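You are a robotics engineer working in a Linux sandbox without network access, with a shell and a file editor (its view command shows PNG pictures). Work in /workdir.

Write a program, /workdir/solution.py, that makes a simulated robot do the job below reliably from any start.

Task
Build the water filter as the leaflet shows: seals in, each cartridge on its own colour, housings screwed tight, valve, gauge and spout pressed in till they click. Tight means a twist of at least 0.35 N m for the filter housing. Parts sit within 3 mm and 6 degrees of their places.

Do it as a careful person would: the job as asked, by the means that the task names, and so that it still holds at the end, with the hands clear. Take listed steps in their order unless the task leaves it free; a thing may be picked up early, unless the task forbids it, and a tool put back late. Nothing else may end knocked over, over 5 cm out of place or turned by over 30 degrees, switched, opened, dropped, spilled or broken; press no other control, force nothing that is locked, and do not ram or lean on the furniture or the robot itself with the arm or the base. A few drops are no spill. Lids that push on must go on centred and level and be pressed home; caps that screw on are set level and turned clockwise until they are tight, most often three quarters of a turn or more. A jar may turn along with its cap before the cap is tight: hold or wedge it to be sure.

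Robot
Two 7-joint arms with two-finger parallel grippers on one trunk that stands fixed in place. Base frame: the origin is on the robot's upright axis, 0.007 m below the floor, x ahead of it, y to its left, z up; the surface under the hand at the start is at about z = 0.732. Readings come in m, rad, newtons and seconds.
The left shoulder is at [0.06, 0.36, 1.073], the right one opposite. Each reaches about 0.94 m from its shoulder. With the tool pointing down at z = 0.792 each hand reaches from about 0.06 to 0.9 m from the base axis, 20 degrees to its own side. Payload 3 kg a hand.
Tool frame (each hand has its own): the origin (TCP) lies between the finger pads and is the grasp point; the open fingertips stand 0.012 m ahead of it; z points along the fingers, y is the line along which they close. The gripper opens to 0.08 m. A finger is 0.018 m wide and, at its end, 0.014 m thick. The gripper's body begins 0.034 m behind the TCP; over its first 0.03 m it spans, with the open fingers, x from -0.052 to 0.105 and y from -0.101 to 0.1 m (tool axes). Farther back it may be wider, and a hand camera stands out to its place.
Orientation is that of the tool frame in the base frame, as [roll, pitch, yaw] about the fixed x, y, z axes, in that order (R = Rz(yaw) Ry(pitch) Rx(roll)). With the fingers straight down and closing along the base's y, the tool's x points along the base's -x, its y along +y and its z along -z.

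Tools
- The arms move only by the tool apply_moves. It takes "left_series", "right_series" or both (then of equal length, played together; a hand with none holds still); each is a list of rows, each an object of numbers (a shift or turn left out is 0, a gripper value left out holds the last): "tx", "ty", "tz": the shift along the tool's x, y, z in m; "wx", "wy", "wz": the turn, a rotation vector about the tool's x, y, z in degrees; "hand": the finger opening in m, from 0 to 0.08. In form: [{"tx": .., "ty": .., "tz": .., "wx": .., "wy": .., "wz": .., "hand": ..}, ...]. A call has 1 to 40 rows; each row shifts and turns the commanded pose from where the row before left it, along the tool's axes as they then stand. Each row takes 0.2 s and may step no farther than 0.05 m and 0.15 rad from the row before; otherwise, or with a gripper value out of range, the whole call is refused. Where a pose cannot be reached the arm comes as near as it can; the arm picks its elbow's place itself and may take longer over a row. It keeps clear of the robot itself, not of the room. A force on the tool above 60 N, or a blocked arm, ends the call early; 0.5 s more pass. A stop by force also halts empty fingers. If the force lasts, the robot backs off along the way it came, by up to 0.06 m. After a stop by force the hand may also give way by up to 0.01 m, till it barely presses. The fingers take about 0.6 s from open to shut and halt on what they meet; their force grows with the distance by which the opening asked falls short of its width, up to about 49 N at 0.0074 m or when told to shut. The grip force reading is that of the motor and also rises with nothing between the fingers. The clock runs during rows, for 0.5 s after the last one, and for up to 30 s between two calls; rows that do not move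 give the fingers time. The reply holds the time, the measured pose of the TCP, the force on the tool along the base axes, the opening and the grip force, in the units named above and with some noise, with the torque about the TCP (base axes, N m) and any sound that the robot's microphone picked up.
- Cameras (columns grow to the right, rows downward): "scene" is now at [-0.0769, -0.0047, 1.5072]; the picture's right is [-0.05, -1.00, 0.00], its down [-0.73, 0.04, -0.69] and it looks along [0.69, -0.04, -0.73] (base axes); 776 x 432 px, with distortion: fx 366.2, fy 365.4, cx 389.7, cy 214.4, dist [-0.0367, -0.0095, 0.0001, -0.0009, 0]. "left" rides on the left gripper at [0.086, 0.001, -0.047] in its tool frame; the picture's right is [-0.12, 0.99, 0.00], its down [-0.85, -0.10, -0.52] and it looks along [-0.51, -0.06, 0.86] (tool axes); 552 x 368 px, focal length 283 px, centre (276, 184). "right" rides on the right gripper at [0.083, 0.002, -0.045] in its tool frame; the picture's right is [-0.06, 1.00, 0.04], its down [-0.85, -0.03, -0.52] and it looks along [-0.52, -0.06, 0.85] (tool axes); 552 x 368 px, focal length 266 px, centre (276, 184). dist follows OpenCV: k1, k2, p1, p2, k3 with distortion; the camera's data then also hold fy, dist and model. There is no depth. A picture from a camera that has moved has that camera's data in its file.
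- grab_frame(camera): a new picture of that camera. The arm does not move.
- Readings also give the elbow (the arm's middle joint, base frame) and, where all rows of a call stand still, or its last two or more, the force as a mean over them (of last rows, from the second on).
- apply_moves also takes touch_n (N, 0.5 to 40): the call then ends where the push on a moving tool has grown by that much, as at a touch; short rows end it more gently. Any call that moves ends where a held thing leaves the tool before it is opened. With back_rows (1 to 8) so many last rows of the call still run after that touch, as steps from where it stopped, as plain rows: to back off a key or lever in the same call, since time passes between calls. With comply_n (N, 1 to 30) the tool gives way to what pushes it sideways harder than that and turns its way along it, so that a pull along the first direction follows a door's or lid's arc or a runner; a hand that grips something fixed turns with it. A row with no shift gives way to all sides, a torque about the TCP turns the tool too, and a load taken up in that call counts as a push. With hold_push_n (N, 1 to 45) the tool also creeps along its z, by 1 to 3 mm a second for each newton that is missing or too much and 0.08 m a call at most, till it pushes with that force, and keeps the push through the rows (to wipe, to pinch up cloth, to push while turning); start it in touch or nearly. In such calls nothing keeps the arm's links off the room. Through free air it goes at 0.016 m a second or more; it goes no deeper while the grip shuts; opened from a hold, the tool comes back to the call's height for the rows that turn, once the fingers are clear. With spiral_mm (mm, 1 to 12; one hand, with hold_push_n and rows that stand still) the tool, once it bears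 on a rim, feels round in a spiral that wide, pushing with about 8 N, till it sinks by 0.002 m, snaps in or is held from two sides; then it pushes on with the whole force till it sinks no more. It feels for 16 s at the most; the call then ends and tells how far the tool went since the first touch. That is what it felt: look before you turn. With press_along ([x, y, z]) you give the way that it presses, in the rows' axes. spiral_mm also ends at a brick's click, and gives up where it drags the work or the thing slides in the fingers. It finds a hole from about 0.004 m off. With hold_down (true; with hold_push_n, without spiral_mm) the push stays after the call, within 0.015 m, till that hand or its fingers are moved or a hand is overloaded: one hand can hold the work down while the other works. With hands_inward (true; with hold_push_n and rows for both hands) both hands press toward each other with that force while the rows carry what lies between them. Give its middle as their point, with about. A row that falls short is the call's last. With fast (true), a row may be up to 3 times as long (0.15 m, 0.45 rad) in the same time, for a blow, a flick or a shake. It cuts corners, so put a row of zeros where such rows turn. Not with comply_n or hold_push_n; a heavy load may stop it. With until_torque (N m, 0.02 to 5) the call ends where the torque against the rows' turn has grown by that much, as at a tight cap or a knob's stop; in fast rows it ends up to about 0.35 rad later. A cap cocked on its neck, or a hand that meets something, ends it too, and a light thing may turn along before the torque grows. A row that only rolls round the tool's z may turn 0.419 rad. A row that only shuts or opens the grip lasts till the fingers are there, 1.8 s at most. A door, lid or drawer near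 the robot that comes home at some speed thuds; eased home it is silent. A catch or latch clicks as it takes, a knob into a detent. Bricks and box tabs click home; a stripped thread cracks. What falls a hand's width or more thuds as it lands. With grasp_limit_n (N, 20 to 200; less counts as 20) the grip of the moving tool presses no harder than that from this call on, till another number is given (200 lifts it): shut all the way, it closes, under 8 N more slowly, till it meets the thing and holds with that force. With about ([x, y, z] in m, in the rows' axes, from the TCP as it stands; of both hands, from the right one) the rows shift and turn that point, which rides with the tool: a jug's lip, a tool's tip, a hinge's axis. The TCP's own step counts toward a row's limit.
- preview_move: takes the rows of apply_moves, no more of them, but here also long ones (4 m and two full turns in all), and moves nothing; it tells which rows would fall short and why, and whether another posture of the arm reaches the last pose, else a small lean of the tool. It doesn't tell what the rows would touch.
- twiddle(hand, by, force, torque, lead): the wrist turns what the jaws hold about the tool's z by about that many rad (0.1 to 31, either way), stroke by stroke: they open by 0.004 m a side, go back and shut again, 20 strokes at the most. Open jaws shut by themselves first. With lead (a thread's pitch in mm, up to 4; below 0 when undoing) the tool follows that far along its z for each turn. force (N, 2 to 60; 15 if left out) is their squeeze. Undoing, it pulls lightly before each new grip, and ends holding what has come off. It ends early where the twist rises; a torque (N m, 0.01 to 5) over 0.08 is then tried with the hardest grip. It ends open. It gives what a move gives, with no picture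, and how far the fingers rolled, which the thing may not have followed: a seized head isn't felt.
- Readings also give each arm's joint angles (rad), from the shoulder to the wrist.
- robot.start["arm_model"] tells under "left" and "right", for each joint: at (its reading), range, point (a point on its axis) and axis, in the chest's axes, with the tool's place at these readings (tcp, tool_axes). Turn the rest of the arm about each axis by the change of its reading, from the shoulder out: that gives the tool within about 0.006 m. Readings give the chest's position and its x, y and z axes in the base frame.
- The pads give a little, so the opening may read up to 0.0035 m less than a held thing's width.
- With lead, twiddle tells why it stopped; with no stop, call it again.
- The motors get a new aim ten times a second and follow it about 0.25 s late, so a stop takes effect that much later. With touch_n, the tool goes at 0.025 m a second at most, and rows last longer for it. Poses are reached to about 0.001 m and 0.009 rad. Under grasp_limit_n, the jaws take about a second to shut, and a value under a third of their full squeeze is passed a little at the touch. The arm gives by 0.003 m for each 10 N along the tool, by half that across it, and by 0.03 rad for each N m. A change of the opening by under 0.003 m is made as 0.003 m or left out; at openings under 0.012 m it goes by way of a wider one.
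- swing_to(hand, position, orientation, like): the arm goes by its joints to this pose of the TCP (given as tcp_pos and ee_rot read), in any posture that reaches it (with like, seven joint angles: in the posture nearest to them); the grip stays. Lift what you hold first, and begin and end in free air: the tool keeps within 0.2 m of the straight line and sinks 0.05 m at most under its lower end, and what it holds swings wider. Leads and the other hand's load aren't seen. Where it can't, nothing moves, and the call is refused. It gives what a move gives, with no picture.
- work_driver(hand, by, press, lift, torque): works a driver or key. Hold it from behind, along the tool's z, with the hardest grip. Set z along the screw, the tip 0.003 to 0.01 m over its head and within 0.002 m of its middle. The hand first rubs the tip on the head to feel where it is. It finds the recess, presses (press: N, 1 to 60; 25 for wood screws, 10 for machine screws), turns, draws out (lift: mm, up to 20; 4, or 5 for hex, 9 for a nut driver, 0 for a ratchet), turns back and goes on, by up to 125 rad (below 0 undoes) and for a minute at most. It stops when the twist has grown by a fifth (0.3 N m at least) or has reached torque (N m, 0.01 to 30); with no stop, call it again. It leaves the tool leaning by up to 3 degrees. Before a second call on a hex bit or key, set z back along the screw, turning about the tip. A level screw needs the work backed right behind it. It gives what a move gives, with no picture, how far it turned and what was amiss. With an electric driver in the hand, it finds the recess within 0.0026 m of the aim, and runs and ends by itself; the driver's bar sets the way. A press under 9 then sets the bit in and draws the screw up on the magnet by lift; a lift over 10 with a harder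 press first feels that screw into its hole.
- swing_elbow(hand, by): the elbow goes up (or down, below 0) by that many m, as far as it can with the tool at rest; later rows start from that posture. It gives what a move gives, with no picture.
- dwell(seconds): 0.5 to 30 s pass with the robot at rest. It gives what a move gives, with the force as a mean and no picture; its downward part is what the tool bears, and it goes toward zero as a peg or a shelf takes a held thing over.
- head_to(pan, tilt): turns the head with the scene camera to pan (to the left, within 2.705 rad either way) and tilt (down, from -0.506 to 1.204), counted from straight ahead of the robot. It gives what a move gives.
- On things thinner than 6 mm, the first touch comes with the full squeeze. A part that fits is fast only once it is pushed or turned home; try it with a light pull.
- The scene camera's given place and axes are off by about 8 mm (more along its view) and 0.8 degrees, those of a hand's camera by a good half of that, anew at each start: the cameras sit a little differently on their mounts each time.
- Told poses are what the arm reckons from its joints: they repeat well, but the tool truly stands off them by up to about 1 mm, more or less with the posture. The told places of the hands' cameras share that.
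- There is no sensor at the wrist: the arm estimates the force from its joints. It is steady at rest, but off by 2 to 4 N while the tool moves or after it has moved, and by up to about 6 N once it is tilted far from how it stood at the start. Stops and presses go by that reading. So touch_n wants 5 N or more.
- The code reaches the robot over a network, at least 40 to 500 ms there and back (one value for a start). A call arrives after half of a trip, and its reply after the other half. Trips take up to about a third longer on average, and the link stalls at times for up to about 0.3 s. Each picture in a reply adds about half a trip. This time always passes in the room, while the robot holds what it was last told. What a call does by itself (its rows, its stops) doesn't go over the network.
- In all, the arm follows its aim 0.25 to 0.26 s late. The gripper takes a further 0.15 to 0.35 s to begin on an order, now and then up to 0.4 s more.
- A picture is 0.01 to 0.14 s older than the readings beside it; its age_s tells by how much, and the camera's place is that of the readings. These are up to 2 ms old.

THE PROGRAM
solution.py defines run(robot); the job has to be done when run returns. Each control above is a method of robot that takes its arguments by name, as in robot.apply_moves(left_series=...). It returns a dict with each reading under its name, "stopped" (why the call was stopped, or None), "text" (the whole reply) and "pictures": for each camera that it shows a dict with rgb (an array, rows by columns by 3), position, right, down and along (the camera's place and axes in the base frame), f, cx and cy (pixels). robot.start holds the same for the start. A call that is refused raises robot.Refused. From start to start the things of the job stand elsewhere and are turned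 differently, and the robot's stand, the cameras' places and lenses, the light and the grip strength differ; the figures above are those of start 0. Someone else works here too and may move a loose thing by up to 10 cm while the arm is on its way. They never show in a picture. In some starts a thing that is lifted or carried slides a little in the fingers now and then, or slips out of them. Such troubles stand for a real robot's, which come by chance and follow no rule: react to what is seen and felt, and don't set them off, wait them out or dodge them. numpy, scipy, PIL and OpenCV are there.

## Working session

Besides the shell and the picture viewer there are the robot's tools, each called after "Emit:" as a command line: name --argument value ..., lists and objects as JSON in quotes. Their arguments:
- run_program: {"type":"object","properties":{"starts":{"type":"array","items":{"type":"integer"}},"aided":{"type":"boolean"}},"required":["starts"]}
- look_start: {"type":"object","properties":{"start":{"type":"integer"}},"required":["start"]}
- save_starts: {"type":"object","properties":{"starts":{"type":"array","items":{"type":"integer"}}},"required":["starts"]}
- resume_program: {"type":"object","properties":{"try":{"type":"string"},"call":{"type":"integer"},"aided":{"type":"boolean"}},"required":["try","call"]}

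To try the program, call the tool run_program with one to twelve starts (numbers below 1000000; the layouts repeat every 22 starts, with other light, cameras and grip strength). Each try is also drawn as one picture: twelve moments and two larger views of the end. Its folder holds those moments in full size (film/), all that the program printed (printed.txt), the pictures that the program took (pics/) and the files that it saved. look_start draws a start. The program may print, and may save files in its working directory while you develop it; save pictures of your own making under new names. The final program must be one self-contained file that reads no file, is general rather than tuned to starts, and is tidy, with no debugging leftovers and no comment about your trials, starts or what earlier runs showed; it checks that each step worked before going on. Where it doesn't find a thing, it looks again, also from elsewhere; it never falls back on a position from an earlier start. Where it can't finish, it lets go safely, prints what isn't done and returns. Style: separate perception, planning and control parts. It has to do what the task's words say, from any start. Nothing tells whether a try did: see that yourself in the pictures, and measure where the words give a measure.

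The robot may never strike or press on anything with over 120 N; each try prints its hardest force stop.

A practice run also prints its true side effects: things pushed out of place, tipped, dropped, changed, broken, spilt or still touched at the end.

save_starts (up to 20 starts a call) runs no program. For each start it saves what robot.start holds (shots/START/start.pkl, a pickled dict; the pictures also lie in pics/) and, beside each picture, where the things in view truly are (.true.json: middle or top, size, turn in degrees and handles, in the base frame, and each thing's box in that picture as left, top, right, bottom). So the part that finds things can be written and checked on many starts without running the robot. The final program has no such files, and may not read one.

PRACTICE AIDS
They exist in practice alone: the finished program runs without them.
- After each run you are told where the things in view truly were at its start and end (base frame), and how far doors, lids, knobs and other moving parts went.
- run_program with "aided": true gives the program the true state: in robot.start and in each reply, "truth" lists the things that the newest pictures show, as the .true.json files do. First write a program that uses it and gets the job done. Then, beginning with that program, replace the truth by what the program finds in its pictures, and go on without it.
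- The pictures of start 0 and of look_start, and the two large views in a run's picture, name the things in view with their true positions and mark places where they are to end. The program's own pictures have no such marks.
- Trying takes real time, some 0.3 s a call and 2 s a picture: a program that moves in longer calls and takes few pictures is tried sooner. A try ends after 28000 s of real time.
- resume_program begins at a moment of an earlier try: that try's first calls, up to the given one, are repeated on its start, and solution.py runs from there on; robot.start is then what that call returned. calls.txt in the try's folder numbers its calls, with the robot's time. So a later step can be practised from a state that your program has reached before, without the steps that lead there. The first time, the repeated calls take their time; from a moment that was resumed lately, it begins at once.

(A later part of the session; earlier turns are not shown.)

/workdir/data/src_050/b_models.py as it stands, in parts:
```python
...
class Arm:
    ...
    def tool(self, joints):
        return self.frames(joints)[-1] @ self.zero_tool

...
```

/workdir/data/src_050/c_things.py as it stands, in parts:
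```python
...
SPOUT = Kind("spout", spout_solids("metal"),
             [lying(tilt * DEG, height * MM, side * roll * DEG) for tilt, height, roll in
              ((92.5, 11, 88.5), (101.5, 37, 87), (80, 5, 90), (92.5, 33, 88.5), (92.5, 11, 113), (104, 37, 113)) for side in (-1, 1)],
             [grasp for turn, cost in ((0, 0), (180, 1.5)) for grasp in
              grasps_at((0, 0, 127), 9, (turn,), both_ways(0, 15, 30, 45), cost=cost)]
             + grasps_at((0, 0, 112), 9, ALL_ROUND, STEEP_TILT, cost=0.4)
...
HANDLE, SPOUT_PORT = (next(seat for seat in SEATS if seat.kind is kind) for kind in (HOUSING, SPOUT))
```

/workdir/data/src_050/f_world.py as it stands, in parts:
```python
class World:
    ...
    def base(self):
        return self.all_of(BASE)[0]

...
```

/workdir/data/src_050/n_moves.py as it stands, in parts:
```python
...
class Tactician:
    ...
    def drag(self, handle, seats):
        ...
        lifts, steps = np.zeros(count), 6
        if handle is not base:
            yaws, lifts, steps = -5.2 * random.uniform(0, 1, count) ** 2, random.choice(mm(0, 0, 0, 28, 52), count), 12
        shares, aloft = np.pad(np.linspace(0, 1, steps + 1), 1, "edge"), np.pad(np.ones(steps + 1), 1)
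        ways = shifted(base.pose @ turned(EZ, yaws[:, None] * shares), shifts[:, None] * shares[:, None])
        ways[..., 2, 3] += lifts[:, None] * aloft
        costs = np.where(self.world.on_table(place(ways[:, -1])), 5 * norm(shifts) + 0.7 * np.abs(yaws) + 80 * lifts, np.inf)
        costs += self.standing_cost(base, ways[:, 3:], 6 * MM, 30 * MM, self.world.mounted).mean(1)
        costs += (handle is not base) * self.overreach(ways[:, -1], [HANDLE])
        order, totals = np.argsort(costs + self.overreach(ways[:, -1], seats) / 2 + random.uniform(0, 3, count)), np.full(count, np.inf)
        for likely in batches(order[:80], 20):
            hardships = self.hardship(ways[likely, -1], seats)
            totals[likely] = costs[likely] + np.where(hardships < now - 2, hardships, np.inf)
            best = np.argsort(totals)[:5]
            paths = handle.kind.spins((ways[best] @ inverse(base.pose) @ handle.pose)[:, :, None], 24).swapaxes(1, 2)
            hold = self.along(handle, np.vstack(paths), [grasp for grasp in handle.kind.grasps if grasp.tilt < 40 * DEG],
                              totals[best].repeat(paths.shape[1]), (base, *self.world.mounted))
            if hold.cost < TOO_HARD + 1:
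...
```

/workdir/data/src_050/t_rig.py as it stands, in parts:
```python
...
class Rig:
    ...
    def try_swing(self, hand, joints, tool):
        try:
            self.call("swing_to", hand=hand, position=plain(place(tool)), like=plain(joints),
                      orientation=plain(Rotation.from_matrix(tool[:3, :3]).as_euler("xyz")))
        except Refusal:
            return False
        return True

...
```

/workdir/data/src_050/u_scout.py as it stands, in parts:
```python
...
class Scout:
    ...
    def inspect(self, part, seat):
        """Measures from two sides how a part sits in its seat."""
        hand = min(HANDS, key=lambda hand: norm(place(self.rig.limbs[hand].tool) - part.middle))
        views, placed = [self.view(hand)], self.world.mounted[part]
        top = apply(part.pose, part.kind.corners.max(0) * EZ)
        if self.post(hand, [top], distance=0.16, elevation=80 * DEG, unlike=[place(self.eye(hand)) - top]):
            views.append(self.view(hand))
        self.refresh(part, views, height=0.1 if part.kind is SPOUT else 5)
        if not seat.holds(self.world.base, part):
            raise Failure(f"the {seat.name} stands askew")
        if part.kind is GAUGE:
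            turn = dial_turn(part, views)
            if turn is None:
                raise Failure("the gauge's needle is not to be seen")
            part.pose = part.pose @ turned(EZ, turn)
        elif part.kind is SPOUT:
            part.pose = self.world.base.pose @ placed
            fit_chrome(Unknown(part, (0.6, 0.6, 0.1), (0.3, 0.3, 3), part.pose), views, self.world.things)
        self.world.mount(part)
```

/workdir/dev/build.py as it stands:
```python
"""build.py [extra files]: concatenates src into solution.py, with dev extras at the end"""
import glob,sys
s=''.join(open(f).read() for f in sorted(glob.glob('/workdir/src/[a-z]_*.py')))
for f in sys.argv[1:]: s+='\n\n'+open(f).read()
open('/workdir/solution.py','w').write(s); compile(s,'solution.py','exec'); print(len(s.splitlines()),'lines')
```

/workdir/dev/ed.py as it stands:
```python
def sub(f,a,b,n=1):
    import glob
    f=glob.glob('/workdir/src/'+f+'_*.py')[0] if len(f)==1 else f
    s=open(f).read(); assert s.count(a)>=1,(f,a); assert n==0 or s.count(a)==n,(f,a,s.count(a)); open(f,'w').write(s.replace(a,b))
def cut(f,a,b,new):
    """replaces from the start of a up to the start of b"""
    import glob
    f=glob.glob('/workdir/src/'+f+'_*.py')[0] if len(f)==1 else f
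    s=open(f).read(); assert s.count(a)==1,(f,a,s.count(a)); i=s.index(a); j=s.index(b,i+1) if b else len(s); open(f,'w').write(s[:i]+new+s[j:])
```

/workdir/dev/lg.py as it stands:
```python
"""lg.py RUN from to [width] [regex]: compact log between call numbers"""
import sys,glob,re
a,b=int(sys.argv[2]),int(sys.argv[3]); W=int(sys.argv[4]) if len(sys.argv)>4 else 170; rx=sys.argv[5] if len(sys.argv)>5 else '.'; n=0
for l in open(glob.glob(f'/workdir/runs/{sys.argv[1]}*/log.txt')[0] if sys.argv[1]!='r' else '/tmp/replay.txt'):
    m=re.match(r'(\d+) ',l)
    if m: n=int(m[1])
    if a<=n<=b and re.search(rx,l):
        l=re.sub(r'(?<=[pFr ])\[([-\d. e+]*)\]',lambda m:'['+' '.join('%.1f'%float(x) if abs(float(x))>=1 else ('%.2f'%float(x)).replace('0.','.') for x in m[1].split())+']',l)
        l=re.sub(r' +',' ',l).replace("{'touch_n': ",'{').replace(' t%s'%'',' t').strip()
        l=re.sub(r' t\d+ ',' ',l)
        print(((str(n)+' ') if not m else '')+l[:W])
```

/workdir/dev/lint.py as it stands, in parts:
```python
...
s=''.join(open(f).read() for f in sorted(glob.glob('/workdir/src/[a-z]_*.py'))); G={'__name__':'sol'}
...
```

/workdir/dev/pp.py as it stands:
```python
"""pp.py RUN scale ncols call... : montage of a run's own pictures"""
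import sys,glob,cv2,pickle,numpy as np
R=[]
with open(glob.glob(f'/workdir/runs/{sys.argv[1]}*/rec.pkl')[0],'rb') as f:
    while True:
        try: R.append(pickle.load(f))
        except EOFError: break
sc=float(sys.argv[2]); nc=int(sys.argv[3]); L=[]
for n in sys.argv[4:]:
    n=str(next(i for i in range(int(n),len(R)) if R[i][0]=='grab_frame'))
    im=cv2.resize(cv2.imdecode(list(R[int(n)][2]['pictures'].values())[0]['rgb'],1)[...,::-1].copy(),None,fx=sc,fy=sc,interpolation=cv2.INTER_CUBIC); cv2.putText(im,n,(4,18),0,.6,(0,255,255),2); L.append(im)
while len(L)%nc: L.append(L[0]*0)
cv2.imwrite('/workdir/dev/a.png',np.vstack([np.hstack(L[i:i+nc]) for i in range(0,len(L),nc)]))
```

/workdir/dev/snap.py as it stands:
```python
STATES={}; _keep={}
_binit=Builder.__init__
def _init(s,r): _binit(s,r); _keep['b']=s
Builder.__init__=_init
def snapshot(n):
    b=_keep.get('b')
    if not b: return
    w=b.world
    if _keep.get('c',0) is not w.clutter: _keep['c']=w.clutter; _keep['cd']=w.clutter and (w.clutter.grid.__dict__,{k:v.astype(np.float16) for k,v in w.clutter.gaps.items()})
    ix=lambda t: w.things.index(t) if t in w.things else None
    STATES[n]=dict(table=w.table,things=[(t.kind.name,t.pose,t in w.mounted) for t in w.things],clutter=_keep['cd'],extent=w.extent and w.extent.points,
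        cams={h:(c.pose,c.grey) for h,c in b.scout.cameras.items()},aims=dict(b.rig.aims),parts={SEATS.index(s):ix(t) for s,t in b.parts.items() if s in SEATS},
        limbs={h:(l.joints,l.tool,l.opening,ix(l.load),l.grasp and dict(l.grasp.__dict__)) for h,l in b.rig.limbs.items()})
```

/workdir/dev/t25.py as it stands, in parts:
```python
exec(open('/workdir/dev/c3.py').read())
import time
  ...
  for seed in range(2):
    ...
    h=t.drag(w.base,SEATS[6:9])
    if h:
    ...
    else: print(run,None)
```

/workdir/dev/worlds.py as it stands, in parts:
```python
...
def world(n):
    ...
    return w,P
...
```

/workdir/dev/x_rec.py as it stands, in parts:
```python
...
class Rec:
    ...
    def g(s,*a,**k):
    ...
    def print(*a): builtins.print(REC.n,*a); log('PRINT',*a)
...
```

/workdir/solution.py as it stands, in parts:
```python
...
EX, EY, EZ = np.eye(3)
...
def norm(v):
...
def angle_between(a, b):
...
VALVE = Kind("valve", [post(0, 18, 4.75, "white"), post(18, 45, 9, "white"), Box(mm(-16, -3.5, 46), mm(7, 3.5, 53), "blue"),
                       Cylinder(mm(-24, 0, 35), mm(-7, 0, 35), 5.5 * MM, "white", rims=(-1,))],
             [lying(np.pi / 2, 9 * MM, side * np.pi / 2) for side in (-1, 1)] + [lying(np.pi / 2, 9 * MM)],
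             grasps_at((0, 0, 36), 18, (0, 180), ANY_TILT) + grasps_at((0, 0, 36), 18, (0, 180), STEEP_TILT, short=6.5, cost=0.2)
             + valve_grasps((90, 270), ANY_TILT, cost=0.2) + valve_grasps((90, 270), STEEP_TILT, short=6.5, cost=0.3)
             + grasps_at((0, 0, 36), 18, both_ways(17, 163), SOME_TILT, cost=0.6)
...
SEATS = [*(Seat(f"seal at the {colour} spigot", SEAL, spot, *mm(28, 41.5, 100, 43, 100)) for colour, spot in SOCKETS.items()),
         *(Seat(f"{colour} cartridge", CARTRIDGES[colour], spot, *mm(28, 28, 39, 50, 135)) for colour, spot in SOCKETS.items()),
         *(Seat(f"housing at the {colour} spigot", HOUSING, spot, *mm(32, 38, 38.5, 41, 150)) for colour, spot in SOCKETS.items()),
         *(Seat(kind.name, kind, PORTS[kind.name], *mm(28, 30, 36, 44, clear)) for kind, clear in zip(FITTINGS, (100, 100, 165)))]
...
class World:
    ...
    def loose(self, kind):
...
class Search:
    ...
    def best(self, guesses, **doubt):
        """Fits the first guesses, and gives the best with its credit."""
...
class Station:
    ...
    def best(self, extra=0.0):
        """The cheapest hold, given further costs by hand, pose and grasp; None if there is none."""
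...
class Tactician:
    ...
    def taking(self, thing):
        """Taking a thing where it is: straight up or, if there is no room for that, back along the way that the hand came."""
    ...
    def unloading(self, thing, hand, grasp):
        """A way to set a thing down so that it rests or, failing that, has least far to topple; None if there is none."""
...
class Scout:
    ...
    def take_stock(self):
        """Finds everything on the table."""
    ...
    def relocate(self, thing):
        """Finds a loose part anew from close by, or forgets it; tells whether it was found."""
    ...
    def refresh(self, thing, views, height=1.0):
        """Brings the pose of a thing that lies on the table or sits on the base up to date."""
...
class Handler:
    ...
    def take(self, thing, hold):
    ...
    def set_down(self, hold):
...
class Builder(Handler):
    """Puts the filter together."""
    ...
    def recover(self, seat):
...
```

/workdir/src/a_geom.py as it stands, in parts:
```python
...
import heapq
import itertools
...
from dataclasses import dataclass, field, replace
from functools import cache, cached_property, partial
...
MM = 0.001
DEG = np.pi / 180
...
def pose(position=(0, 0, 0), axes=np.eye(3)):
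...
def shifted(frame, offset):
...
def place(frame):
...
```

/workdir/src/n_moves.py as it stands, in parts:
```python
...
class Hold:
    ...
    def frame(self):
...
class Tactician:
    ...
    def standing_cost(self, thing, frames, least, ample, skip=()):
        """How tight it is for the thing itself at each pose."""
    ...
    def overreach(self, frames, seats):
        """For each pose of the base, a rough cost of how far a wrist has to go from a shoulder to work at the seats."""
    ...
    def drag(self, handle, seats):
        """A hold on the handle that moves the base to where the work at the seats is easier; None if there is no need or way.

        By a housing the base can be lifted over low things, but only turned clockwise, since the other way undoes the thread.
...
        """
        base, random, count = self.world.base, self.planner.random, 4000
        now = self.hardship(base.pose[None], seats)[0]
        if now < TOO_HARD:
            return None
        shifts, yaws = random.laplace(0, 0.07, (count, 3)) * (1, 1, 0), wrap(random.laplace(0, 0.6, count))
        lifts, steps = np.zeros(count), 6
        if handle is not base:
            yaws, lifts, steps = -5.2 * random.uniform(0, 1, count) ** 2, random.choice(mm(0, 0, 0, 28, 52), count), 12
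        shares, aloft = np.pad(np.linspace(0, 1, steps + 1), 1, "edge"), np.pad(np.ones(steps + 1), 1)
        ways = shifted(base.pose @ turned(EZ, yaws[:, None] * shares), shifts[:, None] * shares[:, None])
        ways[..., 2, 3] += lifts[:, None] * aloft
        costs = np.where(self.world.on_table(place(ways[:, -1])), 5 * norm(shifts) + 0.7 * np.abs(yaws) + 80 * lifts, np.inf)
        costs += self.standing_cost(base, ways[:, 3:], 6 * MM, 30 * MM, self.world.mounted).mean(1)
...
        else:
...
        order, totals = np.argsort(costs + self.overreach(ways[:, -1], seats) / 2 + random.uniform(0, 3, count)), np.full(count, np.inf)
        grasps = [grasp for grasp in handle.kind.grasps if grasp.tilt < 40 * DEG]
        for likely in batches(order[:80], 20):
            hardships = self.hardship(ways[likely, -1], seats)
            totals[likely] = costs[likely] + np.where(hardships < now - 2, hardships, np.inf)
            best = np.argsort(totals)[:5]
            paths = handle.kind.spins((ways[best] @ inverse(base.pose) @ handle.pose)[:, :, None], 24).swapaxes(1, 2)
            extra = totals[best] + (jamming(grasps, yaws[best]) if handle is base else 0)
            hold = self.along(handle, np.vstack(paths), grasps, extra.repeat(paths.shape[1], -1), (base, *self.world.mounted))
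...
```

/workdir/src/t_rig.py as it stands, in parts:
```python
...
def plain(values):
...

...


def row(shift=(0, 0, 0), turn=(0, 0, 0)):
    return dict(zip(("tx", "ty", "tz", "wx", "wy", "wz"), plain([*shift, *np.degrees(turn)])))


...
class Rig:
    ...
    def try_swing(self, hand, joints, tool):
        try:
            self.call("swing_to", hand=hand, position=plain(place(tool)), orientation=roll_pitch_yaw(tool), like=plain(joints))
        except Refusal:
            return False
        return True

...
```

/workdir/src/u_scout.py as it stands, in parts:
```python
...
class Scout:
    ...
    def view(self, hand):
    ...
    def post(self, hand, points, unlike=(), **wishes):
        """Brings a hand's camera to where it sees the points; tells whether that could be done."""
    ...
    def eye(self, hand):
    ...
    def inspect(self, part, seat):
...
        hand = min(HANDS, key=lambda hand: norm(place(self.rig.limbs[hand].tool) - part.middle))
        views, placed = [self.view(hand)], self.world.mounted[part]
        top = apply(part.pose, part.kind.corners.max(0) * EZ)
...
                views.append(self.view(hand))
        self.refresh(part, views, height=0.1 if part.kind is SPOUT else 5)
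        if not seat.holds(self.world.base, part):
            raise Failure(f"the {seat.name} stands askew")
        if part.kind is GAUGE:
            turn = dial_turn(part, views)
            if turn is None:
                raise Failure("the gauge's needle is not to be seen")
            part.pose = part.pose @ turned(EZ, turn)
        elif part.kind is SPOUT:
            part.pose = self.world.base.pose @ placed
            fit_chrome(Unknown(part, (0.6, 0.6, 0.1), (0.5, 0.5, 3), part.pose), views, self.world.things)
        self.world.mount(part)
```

```bash
cd /workdir && export OMP_NUM_THREADS=1 && python - <<'E'
exec(open('dev/ed.py').read())
sub('u','''        """Measures from two sides how a part sits in its seat."""''','''        """Measures from two sides, or from three for chrome, how a part sits in its seat."""''')
sub('u','''        if self.post(hand, [top], distance=0.16, elevation=80 * DEG, unlike=[place(self.eye(hand)) - top]):
            views.append(self.view(hand))
''','''        for _ in range(1 + (part.kind is SPOUT)):
            if self.post(hand, [top], distance=0.16, elevation=80 * DEG, unlike=[place(view.pose) - top for view in views]):
                views.append(self.view(hand))
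''')
sub('u','(0.6, 0.6, 0.1), (0.3, 0.3, 3)','(0.6, 0.6, 0.1), (0.5, 0.5, 3)')
sub('n','''        costs += (handle is not base) * self.overreach(ways[:, -1], [HANDLE])
''','''        if handle is base:
            costs += np.minimum(self.standing_cost(base, shifted(base.pose, shifts), 0, 10 * MM, self.world.mounted), 2)
        else:
            costs += self.overreach(ways[:, -1], [HANDLE])
''')
sub('n','''        By a housing the base can be lifted over low things, but only turned clockwise, since the other way undoes the thread.
''','''        By a housing the base can be lifted over low things, but only turned clockwise, since the other way undoes the thread.
        By a collar or a port it may fail to turn along, so it needs room for that case too.
''')
sub('a','''import itertools
''','''import itertools
import warnings
''')
sub('t','''def row(shift''','''def roll_pitch_yaw(frame):
    """The angles of a pose. At a pitch of a quarter turn they are not unique, which does no harm."""
    with warnings.catch_warnings():
        warnings.simplefilter("ignore")
        return plain(Rotation.from_matrix(frame[:3, :3]).as_euler("xyz"))


def row(shift''')
sub('t','''position=plain(place(tool)), like=plain(joints),
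                      orientation=plain(Rotation.from_matrix(tool[:3, :3]).as_euler("xyz")))''','''position=plain(place(tool)), orientation=roll_pitch_yaw(tool), like=plain(joints))''')
E
python dev/t25.py; python dev/lg.py 050_start189 0 2000 170 'PRINT|=====|pick|left the' | sed -n '13,60p'
```

```text
050_start214 cost 2.7 w72 x0 dir 30 tilt 0 turn 44 shift 66  6s
050_start214 cost 2.0 w72 x0 dir 30 tilt 0 turn 59 shift 37  5s
049_start192 cost 3.0 w72 x0 dir 45 tilt 0 turn 44 shift 66  5s
049_start192 cost 2.2 w72 x0 dir 30 tilt 0 turn 59 shift 37  5s
050_start218 cost 4.5 w22 x115 dir 110 tilt 18 turn -12 shift 189  5s
050_start218 cost 6.8 w22 x115 dir 170 tilt 18 turn -24 shift 201  5s
046_start113 None
046_start113 None
044_start101 cost 0.4 w72 x0 dir 150 tilt 0 turn -6 shift 23  7s
044_start101 cost 0.6 w72 x0 dir 150 tilt 0 turn -10 shift 16  7s
232 ===== housing at the black spigot
232 pick ['left tilt 105 w57 cost 2.1', 'left tilt 105 w57 cost 3.0']
245 pick ['left tilt 78 w57 cost 1.0', 'left tilt 78 w57 cost 7.1']
264 pick ['left tilt 90 w57 cost 0.8', 'left tilt 90 w57 cost 2.4']
278 pick ['right tilt 66 w58 cost 2.2', None]
283 PRINT housing at the black spigot: the housing is not where it was
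345 ===== housing at the black spigot
345 pick ['left tilt 78 w58 cost 4.0', None]
417 ===== housing at the white spigot
417 pick ['left tilt 90 w58 cost 0.5', 'left tilt 90 w58 cost 5.9']
437 pick ['right tilt 20 w58 cost 0.4', None]
513 ===== housing at the orange spigot
513 pick ['left tilt 0 w58 cost 0.2', None]
581 ===== valve
635 pick ['left tilt 90 w53 cost 1.7', 'left tilt 90 w53 cost 13.6']
643 l rows2 {12.0} p[668.0 321.9 787.6] F[.70 -1.0 1.3] T[0.16 0.01 0.01] w0.0 ['stopped in row 2 (left hand): the held thing left the tool; the commanded pose is now the
643 PRINT valve: the valve slipped out of the fingers
679 ===== valve
686 pick ['left tilt 66 w33 cost 5.8', None]
753 ===== gauge
762 pick ['left tilt 78 w34 cost 0.5', 'left tilt 78 w34 cost 9.6']
780 pick ['left tilt 20 w34 cost 1.4', None]
877 ===== spout
885 pick ['right tilt 15 w9 cost 0.7', None]
938 PRINT The water filter is built.
938 PRINT real 2790 cpu 717 mem 670
```

```bash
cd /workdir && export OMP_NUM_THREADS=1 && python dev/lg.py 050_start189 636 644 150; python dev/pp.py 050_start189 1.3 2 638; cat dev/x_short.py dev/x_drop.py
```

```text
636 l grip 67 p[734.2 323.2 858.5] F[.50 .20 1.4] T[ 0.01 0.19 -0.1 ] w66.0
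637 l swing p[666.1 327.9 807.3] F[1.2 -.40 1.6] T[0.19 0.08 0. ] w66.0 q[ 0.11 0.66 -0.1 1.81 0.28 0.9 -2.66]
638 pic left
638 refresh valve moved [1.0 .64 .00] 2.1deg sup 0.62 like 0.77 TE [-.90 .25 -1.6] yaw -142.0 tilt 90
639 l rows5 {8.0} p[654.7 319.6 749.7] F[1.3 .00 1.7] T[0.01 0.04 0. ] w66.0
640 l grip 0 p[654.7 319.6 749.8] F[1.3 -.10 1.9] T[0.01 0.04 0. ] w52.0
641 l rows5 p[654.6 319.5 819.8] F[.10 -1.1 .80] T[ 0.2 -0.06 -0.02] w52.0
642 l swing p[668.7 321.8 819.6] F[-.20 -.20 1.6] T[-0.02 -0.03 -0.17] w52.0 q[ 0.07 0.66 -0.03 1.75 0.11 0.98 -2.94]
643 l rows2 {12.0} p[668.0 321.9 787.6] F[.70 -1.0 1.3] T[0.16 0.01 0.01] w0.0 ['stopped in row 2 (left hand): the held thing left the tool; the comma
643 PRINT valve: the valve slipped out of the fingers
644 l rows2 p[682.4 325.3 845.8] F[.60 -.20 .80] T[-0.06 -0.03 -0.02] w0.0
ALL=SEATS; SEATS=[ALL[i] for i in KEEP]
def _fake(s,b,r):
    for i in (6,7,8):
        if i not in KEEP: t=Thing(HOUSING,ALL[i].frame(s.world.base,ALL[i].home)); s.world.things.append(t); s.world.mount(t)
_fill=Builder.fill
def fill(s,seat):
    if seat is [x for x in SEATS if x.kind in FITTINGS][0] and not hasattr(s,'faked'): s.faked=1; _fake(s,0,0)
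    return _fill(s,seat)
Builder.fill=fill
_choose=Builder.choose; _forced={}
def choose(s,seat,rel_):
    thing,hold,detour=_choose(s,seat,rel_)
    n=_forced.get(seat,0)
    if n<2 and seat.kind is not SPOUT and (seat.kind is not GAUGE or thing.pose[2,2]>-.5):
        _forced[seat]=n+1
        if seat.kind is GAUGE and n==0:
            h=s.tactician.taking(thing).best([0 if g.tilt>115*DEG else np.inf for g in GAUGE.grasps])
            if h:
                s.take(thing,h); R=GAUGE.rests; GAUGE.rests=[R[2]]*2
                l=s.tactician.unloading(thing,h.hand,h.grasp); GAUGE.rests=R
                log('   forced leaving',l.frame[2,:3]); s.set_down(l); raise Failure('forced face down')
        s.take(thing,hold); s.let_go(hold.hand)
        raise Failure('forced drop')
    return thing,hold,detour
Builder.choose=choose
```

```bash
cd /workdir && export OMP_NUM_THREADS=1 && cat > dev/x_try.py <<'E'
_build=Builder.build
def build(s):
    s.scout.take_stock()
    if norm(place(s.world.base.pose)[:2]-(0.785,-0.292))<.03:
        s.scout.take_stock=lambda: None
        return _build(s)
    for seat,ok in [(SEATS[9],lambda g:g.width>.05)]*5+[(SEATS[6],lambda g:g.frame[2,3]<.02 and g.tilt>115*DEG)]*4:
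        try:
            k=seat.kind; opts=[]
            for th in s.world.loose(k):
                if k is VALVE: s.scout.relocate(th)
                h=s.tactician.taking(th).best([s.planner.random.uniform(0,2) if ok(g) else np.inf for g in k.grasps])
                if h: opts.append((h.cost,th,h))
            if not opts: print('no option',k.name); continue
            _,th,h=min(opts,key=score_of); s.latest=th
            s.take(th,h); l=s.tactician.unloading(th,h.hand,h.grasp); s.set_down(l); p=th.middle
            s.scout.refresh(th,[s.scout.view(h.hand)])
            print(k.name,'tilt %.0f'%(angle_between(h.tools[1][:3,2],-EZ)/DEG),'off %.0f'%(norm(th.middle-p)*1e3))
        except Failure as f:
            print(f); s.recover(seat)
Builder.build=build
E
python dev/lint.py | tail -1; python dev/build.py dev/x_try.py dev/x_rec.py && python -c "import runpy; runpy.run_path('solution.py')"
```

```text
[]
2972 lines
```

Emit:
run_program --starts '[214,189,176,179]' --aided true

```text
start 214: the program ran to its end; ended at 1876 s after 754 calls; force stops 0; side effects: none; picture: runs/051_start214/film.png
truly, at the start (base frame, m): filter base middle [0.785, -0.292, 0.743], turned 3.0 degrees; red seal middle [0.606, -0.341, 0.734], turned 6.0 degrees; white sediment cartridge middle [0.803, -0.423, 0.768], turned -172.0 degrees; red seal middle [0.581, -0.268, 0.734], turned -129.0 degrees; black carbon cartridge middle [0.518, -0.341, 0.768], turned -94.0 degrees; red seal middle [0.553, -0.184, 0.734], turned 37.0 degrees; orange mineral cartridge middle [0.666, -0.406, 0.768], turned -137.0 degrees; filter housing middle [0.844, 0.034, 0.746], turned -136.0 degrees; filter housing middle [0.693, -0.025, 0.746], turned 40.0 degrees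; filter housing middle [0.313, 0.122, 0.746], turned 171.0 degrees; inlet valve middle [0.74, 0.211, 0.725], turned -118.0 degrees; pressure gauge middle [0.687, -0.152, 0.73], turned 180.0 degrees; swan neck spout middle [0.514, 0.112, 0.8], turned 108.0 degrees; leaflet middle [0.353, -0.193, 0.85], turned 92.0 degrees; fittings block middle [0.591, 0.104, 0.729], turned 108.0 degrees; seal rest middle [0.579, -0.264, 0.725], turned 110.0 degrees
truly, at the end (base frame, m): filter base middle [0.77, -0.231, 0.743], turned 42.0 degrees; red seal middle [0.819, -0.158, 0.748], turned 137.0 degrees; white sediment cartridge middle [0.691, -0.273, 0.796], turned -154.0 degrees; black carbon cartridge middle [0.756, -0.215, 0.796], turned -77.0 degrees; orange mineral cartridge middle [0.82, -0.157, 0.796], turned -107.0 degrees; filter housing middle [0.82, -0.158, 0.814], turned 41.0 degrees; filter housing middle [0.691, -0.272, 0.814], turned 176.0 degrees; filter housing middle [0.755, -0.215, 0.814], turned 170.0 degrees; inlet valve middle [0.708, -0.346, 0.772], turned 41.0 degrees; pressure gauge middle [0.767, -0.293, 0.768], turned 42.0 degrees; swan neck spout middle [0.906, -0.169, 0.824], turned 42.0 degrees; leaflet middle [0.371, -0.743, 0.85], turned 92.0 degrees
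754 The water filter is built.
754 real 2133 cpu 258 mem 667

start 189: the program ran to its end; ended at 483 s after 189 calls; force stops 0; side effects: none; picture: runs/051_start189/film.png
truly, at the start (base frame, m): filter base middle [0.788, -0.051, 0.758], turned 121.0 degrees; red seal middle [0.702, -0.176, 0.749], turned 32.0 degrees; white sediment cartridge middle [0.92, 0.098, 0.783], turned 178.0 degrees; red seal middle [0.658, -0.099, 0.749], turned -119.0 degrees; black carbon cartridge middle [0.944, -0.162, 0.783], turned -109.0 degrees; red seal middle [0.624, -0.02, 0.749], turned -168.0 degrees; orange mineral cartridge middle [0.737, -0.262, 0.783], turned 31.0 degrees; filter housing middle [0.895, 0.183, 0.762], turned 78.0 degrees; filter housing middle [0.695, 0.107, 0.762], turned 120.0 degrees; filter housing middle [0.581, 0.076, 0.797], turned 16.0 degrees; inlet valve middle [0.66, 0.324, 0.741], turned -142.0 degrees; pressure gauge middle [0.76, 0.281, 0.75], turned 111.0 degrees; swan neck spout middle [0.571, 0.248, 0.816], turned 94.0 degrees; leaflet middle [0.541, -0.246, 0.866], turned 106.0 degrees; fittings block middle [0.643, 0.222, 0.744], turned 94.0 degrees; seal rest middle [0.66, -0.098, 0.74], turned 117.0 degrees
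truly, at the end (base frame, m): filter base middle [0.788, -0.051, 0.758], turned 121.0 degrees; red seal middle [0.702, -0.176, 0.749], turned 32.0 degrees; white sediment cartridge middle [0.92, 0.098, 0.783], turned 178.0 degrees; red seal middle [0.658, -0.099, 0.749], turned -119.0 degrees; black carbon cartridge middle [0.944, -0.162, 0.783], turned -109.0 degrees; red seal middle [0.624, -0.02, 0.749], turned -168.0 degrees; orange mineral cartridge middle [0.737, -0.262, 0.783], turned 31.0 degrees; filter housing middle [0.895, 0.183, 0.762], turned 78.0 degrees; filter housing middle [0.695, 0.107, 0.762], turned 120.0 degrees; filter housing middle [0.581, 0.076, 0.797], turned 16.0 degrees; inlet valve middle [0.677, 0.323, 0.741], turned -166.0 degrees; pressure gauge middle [0.76, 0.281, 0.75], turned 111.0 degrees; swan neck spout middle [0.571, 0.248, 0.816], turned 94.0 degrees
69 the valve slipped out of the fingers
129 valve tilt 30 off 1
152 valve tilt 15 off 1
170 valve tilt 15 off 1
188 valve tilt 15 off 1
188 no option housing
188 no option housing
188 no option housing
188 no option housing
189 Not done: seal at the black spigot, seal at the white spigot, seal at the orange spigot, black cartridge, white cartridge, orange cartridge, housing at the black spigot, housing at the white spigot, housing at the orange spigot, valve, gauge, spout.
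189 real 578 cpu 216 mem 664

start 176: the program ran to its end; ended at 371 s after 138 calls; force stops 0; side effects: none; picture: runs/051_start176/film.png
truly, at the start (base frame, m): filter base middle [0.551, 0.109, 0.757], turned 156.0 degrees; red seal middle [0.815, 0.125, 0.748], turned 16.0 degrees; white sediment cartridge middle [0.809, 0.287, 0.782], turned -25.0 degrees; red seal middle [0.828, 0.041, 0.748], turned -172.0 degrees; black carbon cartridge middle [0.565, 0.253, 0.782], turned -127.0 degrees; red seal middle [0.839, -0.046, 0.748], turned 169.0 degrees; orange mineral cartridge middle [0.701, 0.247, 0.782], turned 111.0 degrees; filter housing middle [0.576, -0.221, 0.761], turned -19.0 degrees; filter housing middle [0.695, -0.127, 0.761], turned 43.0 degrees; filter housing middle [0.781, -0.416, 0.761], turned 54.0 degrees; inlet valve middle [0.678, -0.311, 0.74], turned -131.0 degrees; pressure gauge middle [0.507, -0.08, 0.749], turned 27.0 degrees; swan neck spout middle [0.787, -0.295, 0.815], turned -107.0 degrees; cardamom cup middle [0.647, 0.375, 0.749], turned 15.0 degrees; chilli cup middle [0.771, 0.37, 0.749], turned -45.0 degrees; seal rest middle [0.828, 0.043, 0.739], turned -85.0 degrees
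truly, at the end (base frame, m): filter base middle [0.551, 0.109, 0.757], turned 156.0 degrees; red seal middle [0.815, 0.125, 0.748], turned 16.0 degrees; white sediment cartridge middle [0.809, 0.287, 0.782], turned -25.0 degrees; red seal middle [0.828, 0.041, 0.748], turned -172.0 degrees; black carbon cartridge middle [0.565, 0.253, 0.782], turned -127.0 degrees; red seal middle [0.839, -0.046, 0.748], turned 169.0 degrees; orange mineral cartridge middle [0.701, 0.247, 0.782], turned 111.0 degrees; filter housing middle [0.549, -0.221, 0.761], turned -15.0 degrees; filter housing middle [0.695, -0.127, 0.761], turned 43.0 degrees; filter housing middle [0.781, -0.416, 0.761], turned 54.0 degrees; inlet valve middle [0.678, -0.311, 0.74], turned -131.0 degrees; pressure gauge middle [0.507, -0.08, 0.749], turned 27.0 degrees; swan neck spout middle [0.787, -0.295, 0.815], turned -107.0 degrees
58 no option valve
64 no option valve
70 no option valve
76 no option valve
82 no option valve
95 housing tilt 30 off 7
110 housing tilt 31 off 0
123 housing tilt 32 off 4
136 housing tilt 31 off 3
138 Not done: seal at the black spigot, seal at the white spigot, seal at the orange spigot, black cartridge, white cartridge, orange cartridge, housing at the black spigot, housing at the white spigot, housing at the orange spigot, valve, gauge, spout.
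138 real 403 cpu 108 mem 666

start 179: the program ran to its end; ended at 243 s after 87 calls; force stops 0; side effects: none; picture: runs/051_start179/film.png
truly, at the start (base frame, m): filter base middle [0.525, -0.204, 0.757], turned 174.0 degrees; red seal middle [0.806, -0.085, 0.748], turned -17.0 degrees; white sediment cartridge middle [0.71, 0.026, 0.782], turned -141.0 degrees; red seal middle [0.78, -0.167, 0.748], turned -17.0 degrees; black carbon cartridge middle [0.85, -0.011, 0.782], turned 67.0 degrees; red seal middle [0.755, -0.249, 0.748], turned -17.0 degrees; orange mineral cartridge middle [0.607, -0.323, 0.782], turned -133.0 degrees; filter housing middle [0.64, -0.001, 0.796], turned 147.0 degrees; filter housing middle [0.797, -0.525, 0.76], turned -29.0 degrees; filter housing middle [0.725, -0.386, 0.76], turned -130.0 degrees; inlet valve middle [0.612, -0.559, 0.74], turned -90.0 degrees; pressure gauge middle [0.457, -0.363, 0.745], turned -2.0 degrees; swan neck spout middle [0.694, -0.532, 0.815], turned -113.0 degrees; fittings block middle [0.641, -0.477, 0.743], turned -113.0 degrees; cardamom cup middle [0.708, 0.108, 0.749], turned -34.0 degrees
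truly, at the end (base frame, m): filter base middle [0.525, -0.204, 0.757], turned 174.0 degrees; red seal middle [0.806, -0.085, 0.748], turned -17.0 degrees; white sediment cartridge middle [0.71, 0.026, 0.782], turned -141.0 degrees; red seal middle [0.78, -0.167, 0.748], turned -17.0 degrees; black carbon cartridge middle [0.85, -0.011, 0.782], turned 67.0 degrees; red seal middle [0.755, -0.249, 0.748], turned -17.0 degrees; orange mineral cartridge middle [0.607, -0.323, 0.782], turned -133.0 degrees; filter housing middle [0.64, -0.001, 0.796], turned 147.0 degrees; filter housing middle [0.797, -0.525, 0.76], turned -29.0 degrees; filter housing middle [0.725, -0.386, 0.76], turned -130.0 degrees; inlet valve middle [0.612, -0.559, 0.74], turned -90.0 degrees; pressure gauge middle [0.457, -0.363, 0.745], turned -2.0 degrees; swan neck spout middle [0.694, -0.532, 0.815], turned -113.0 degrees
56 no option valve
64 no option valve
72 no option valve
79 no option valve
86 no option valve
86 no option housing
86 no option housing
86 no option housing
86 no option housing
87 Not done: seal at the black spigot, seal at the white spigot, seal at the orange spigot, black cartridge, white cartridge, orange cartridge, housing at the black spigot, housing at the white spigot, housing at the orange spigot, valve, gauge, spout.
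87 real 300 cpu 98 mem 668
```

```bash
cd /workdir && export OMP_NUM_THREADS=1 && python dev/lint.py | tail -1; python dev/build.py dev/x_rec.py && python -c "import runpy; runpy.run_path('solution.py')"; cp -r src data/src_052
```

```text
[]
2949 lines
```

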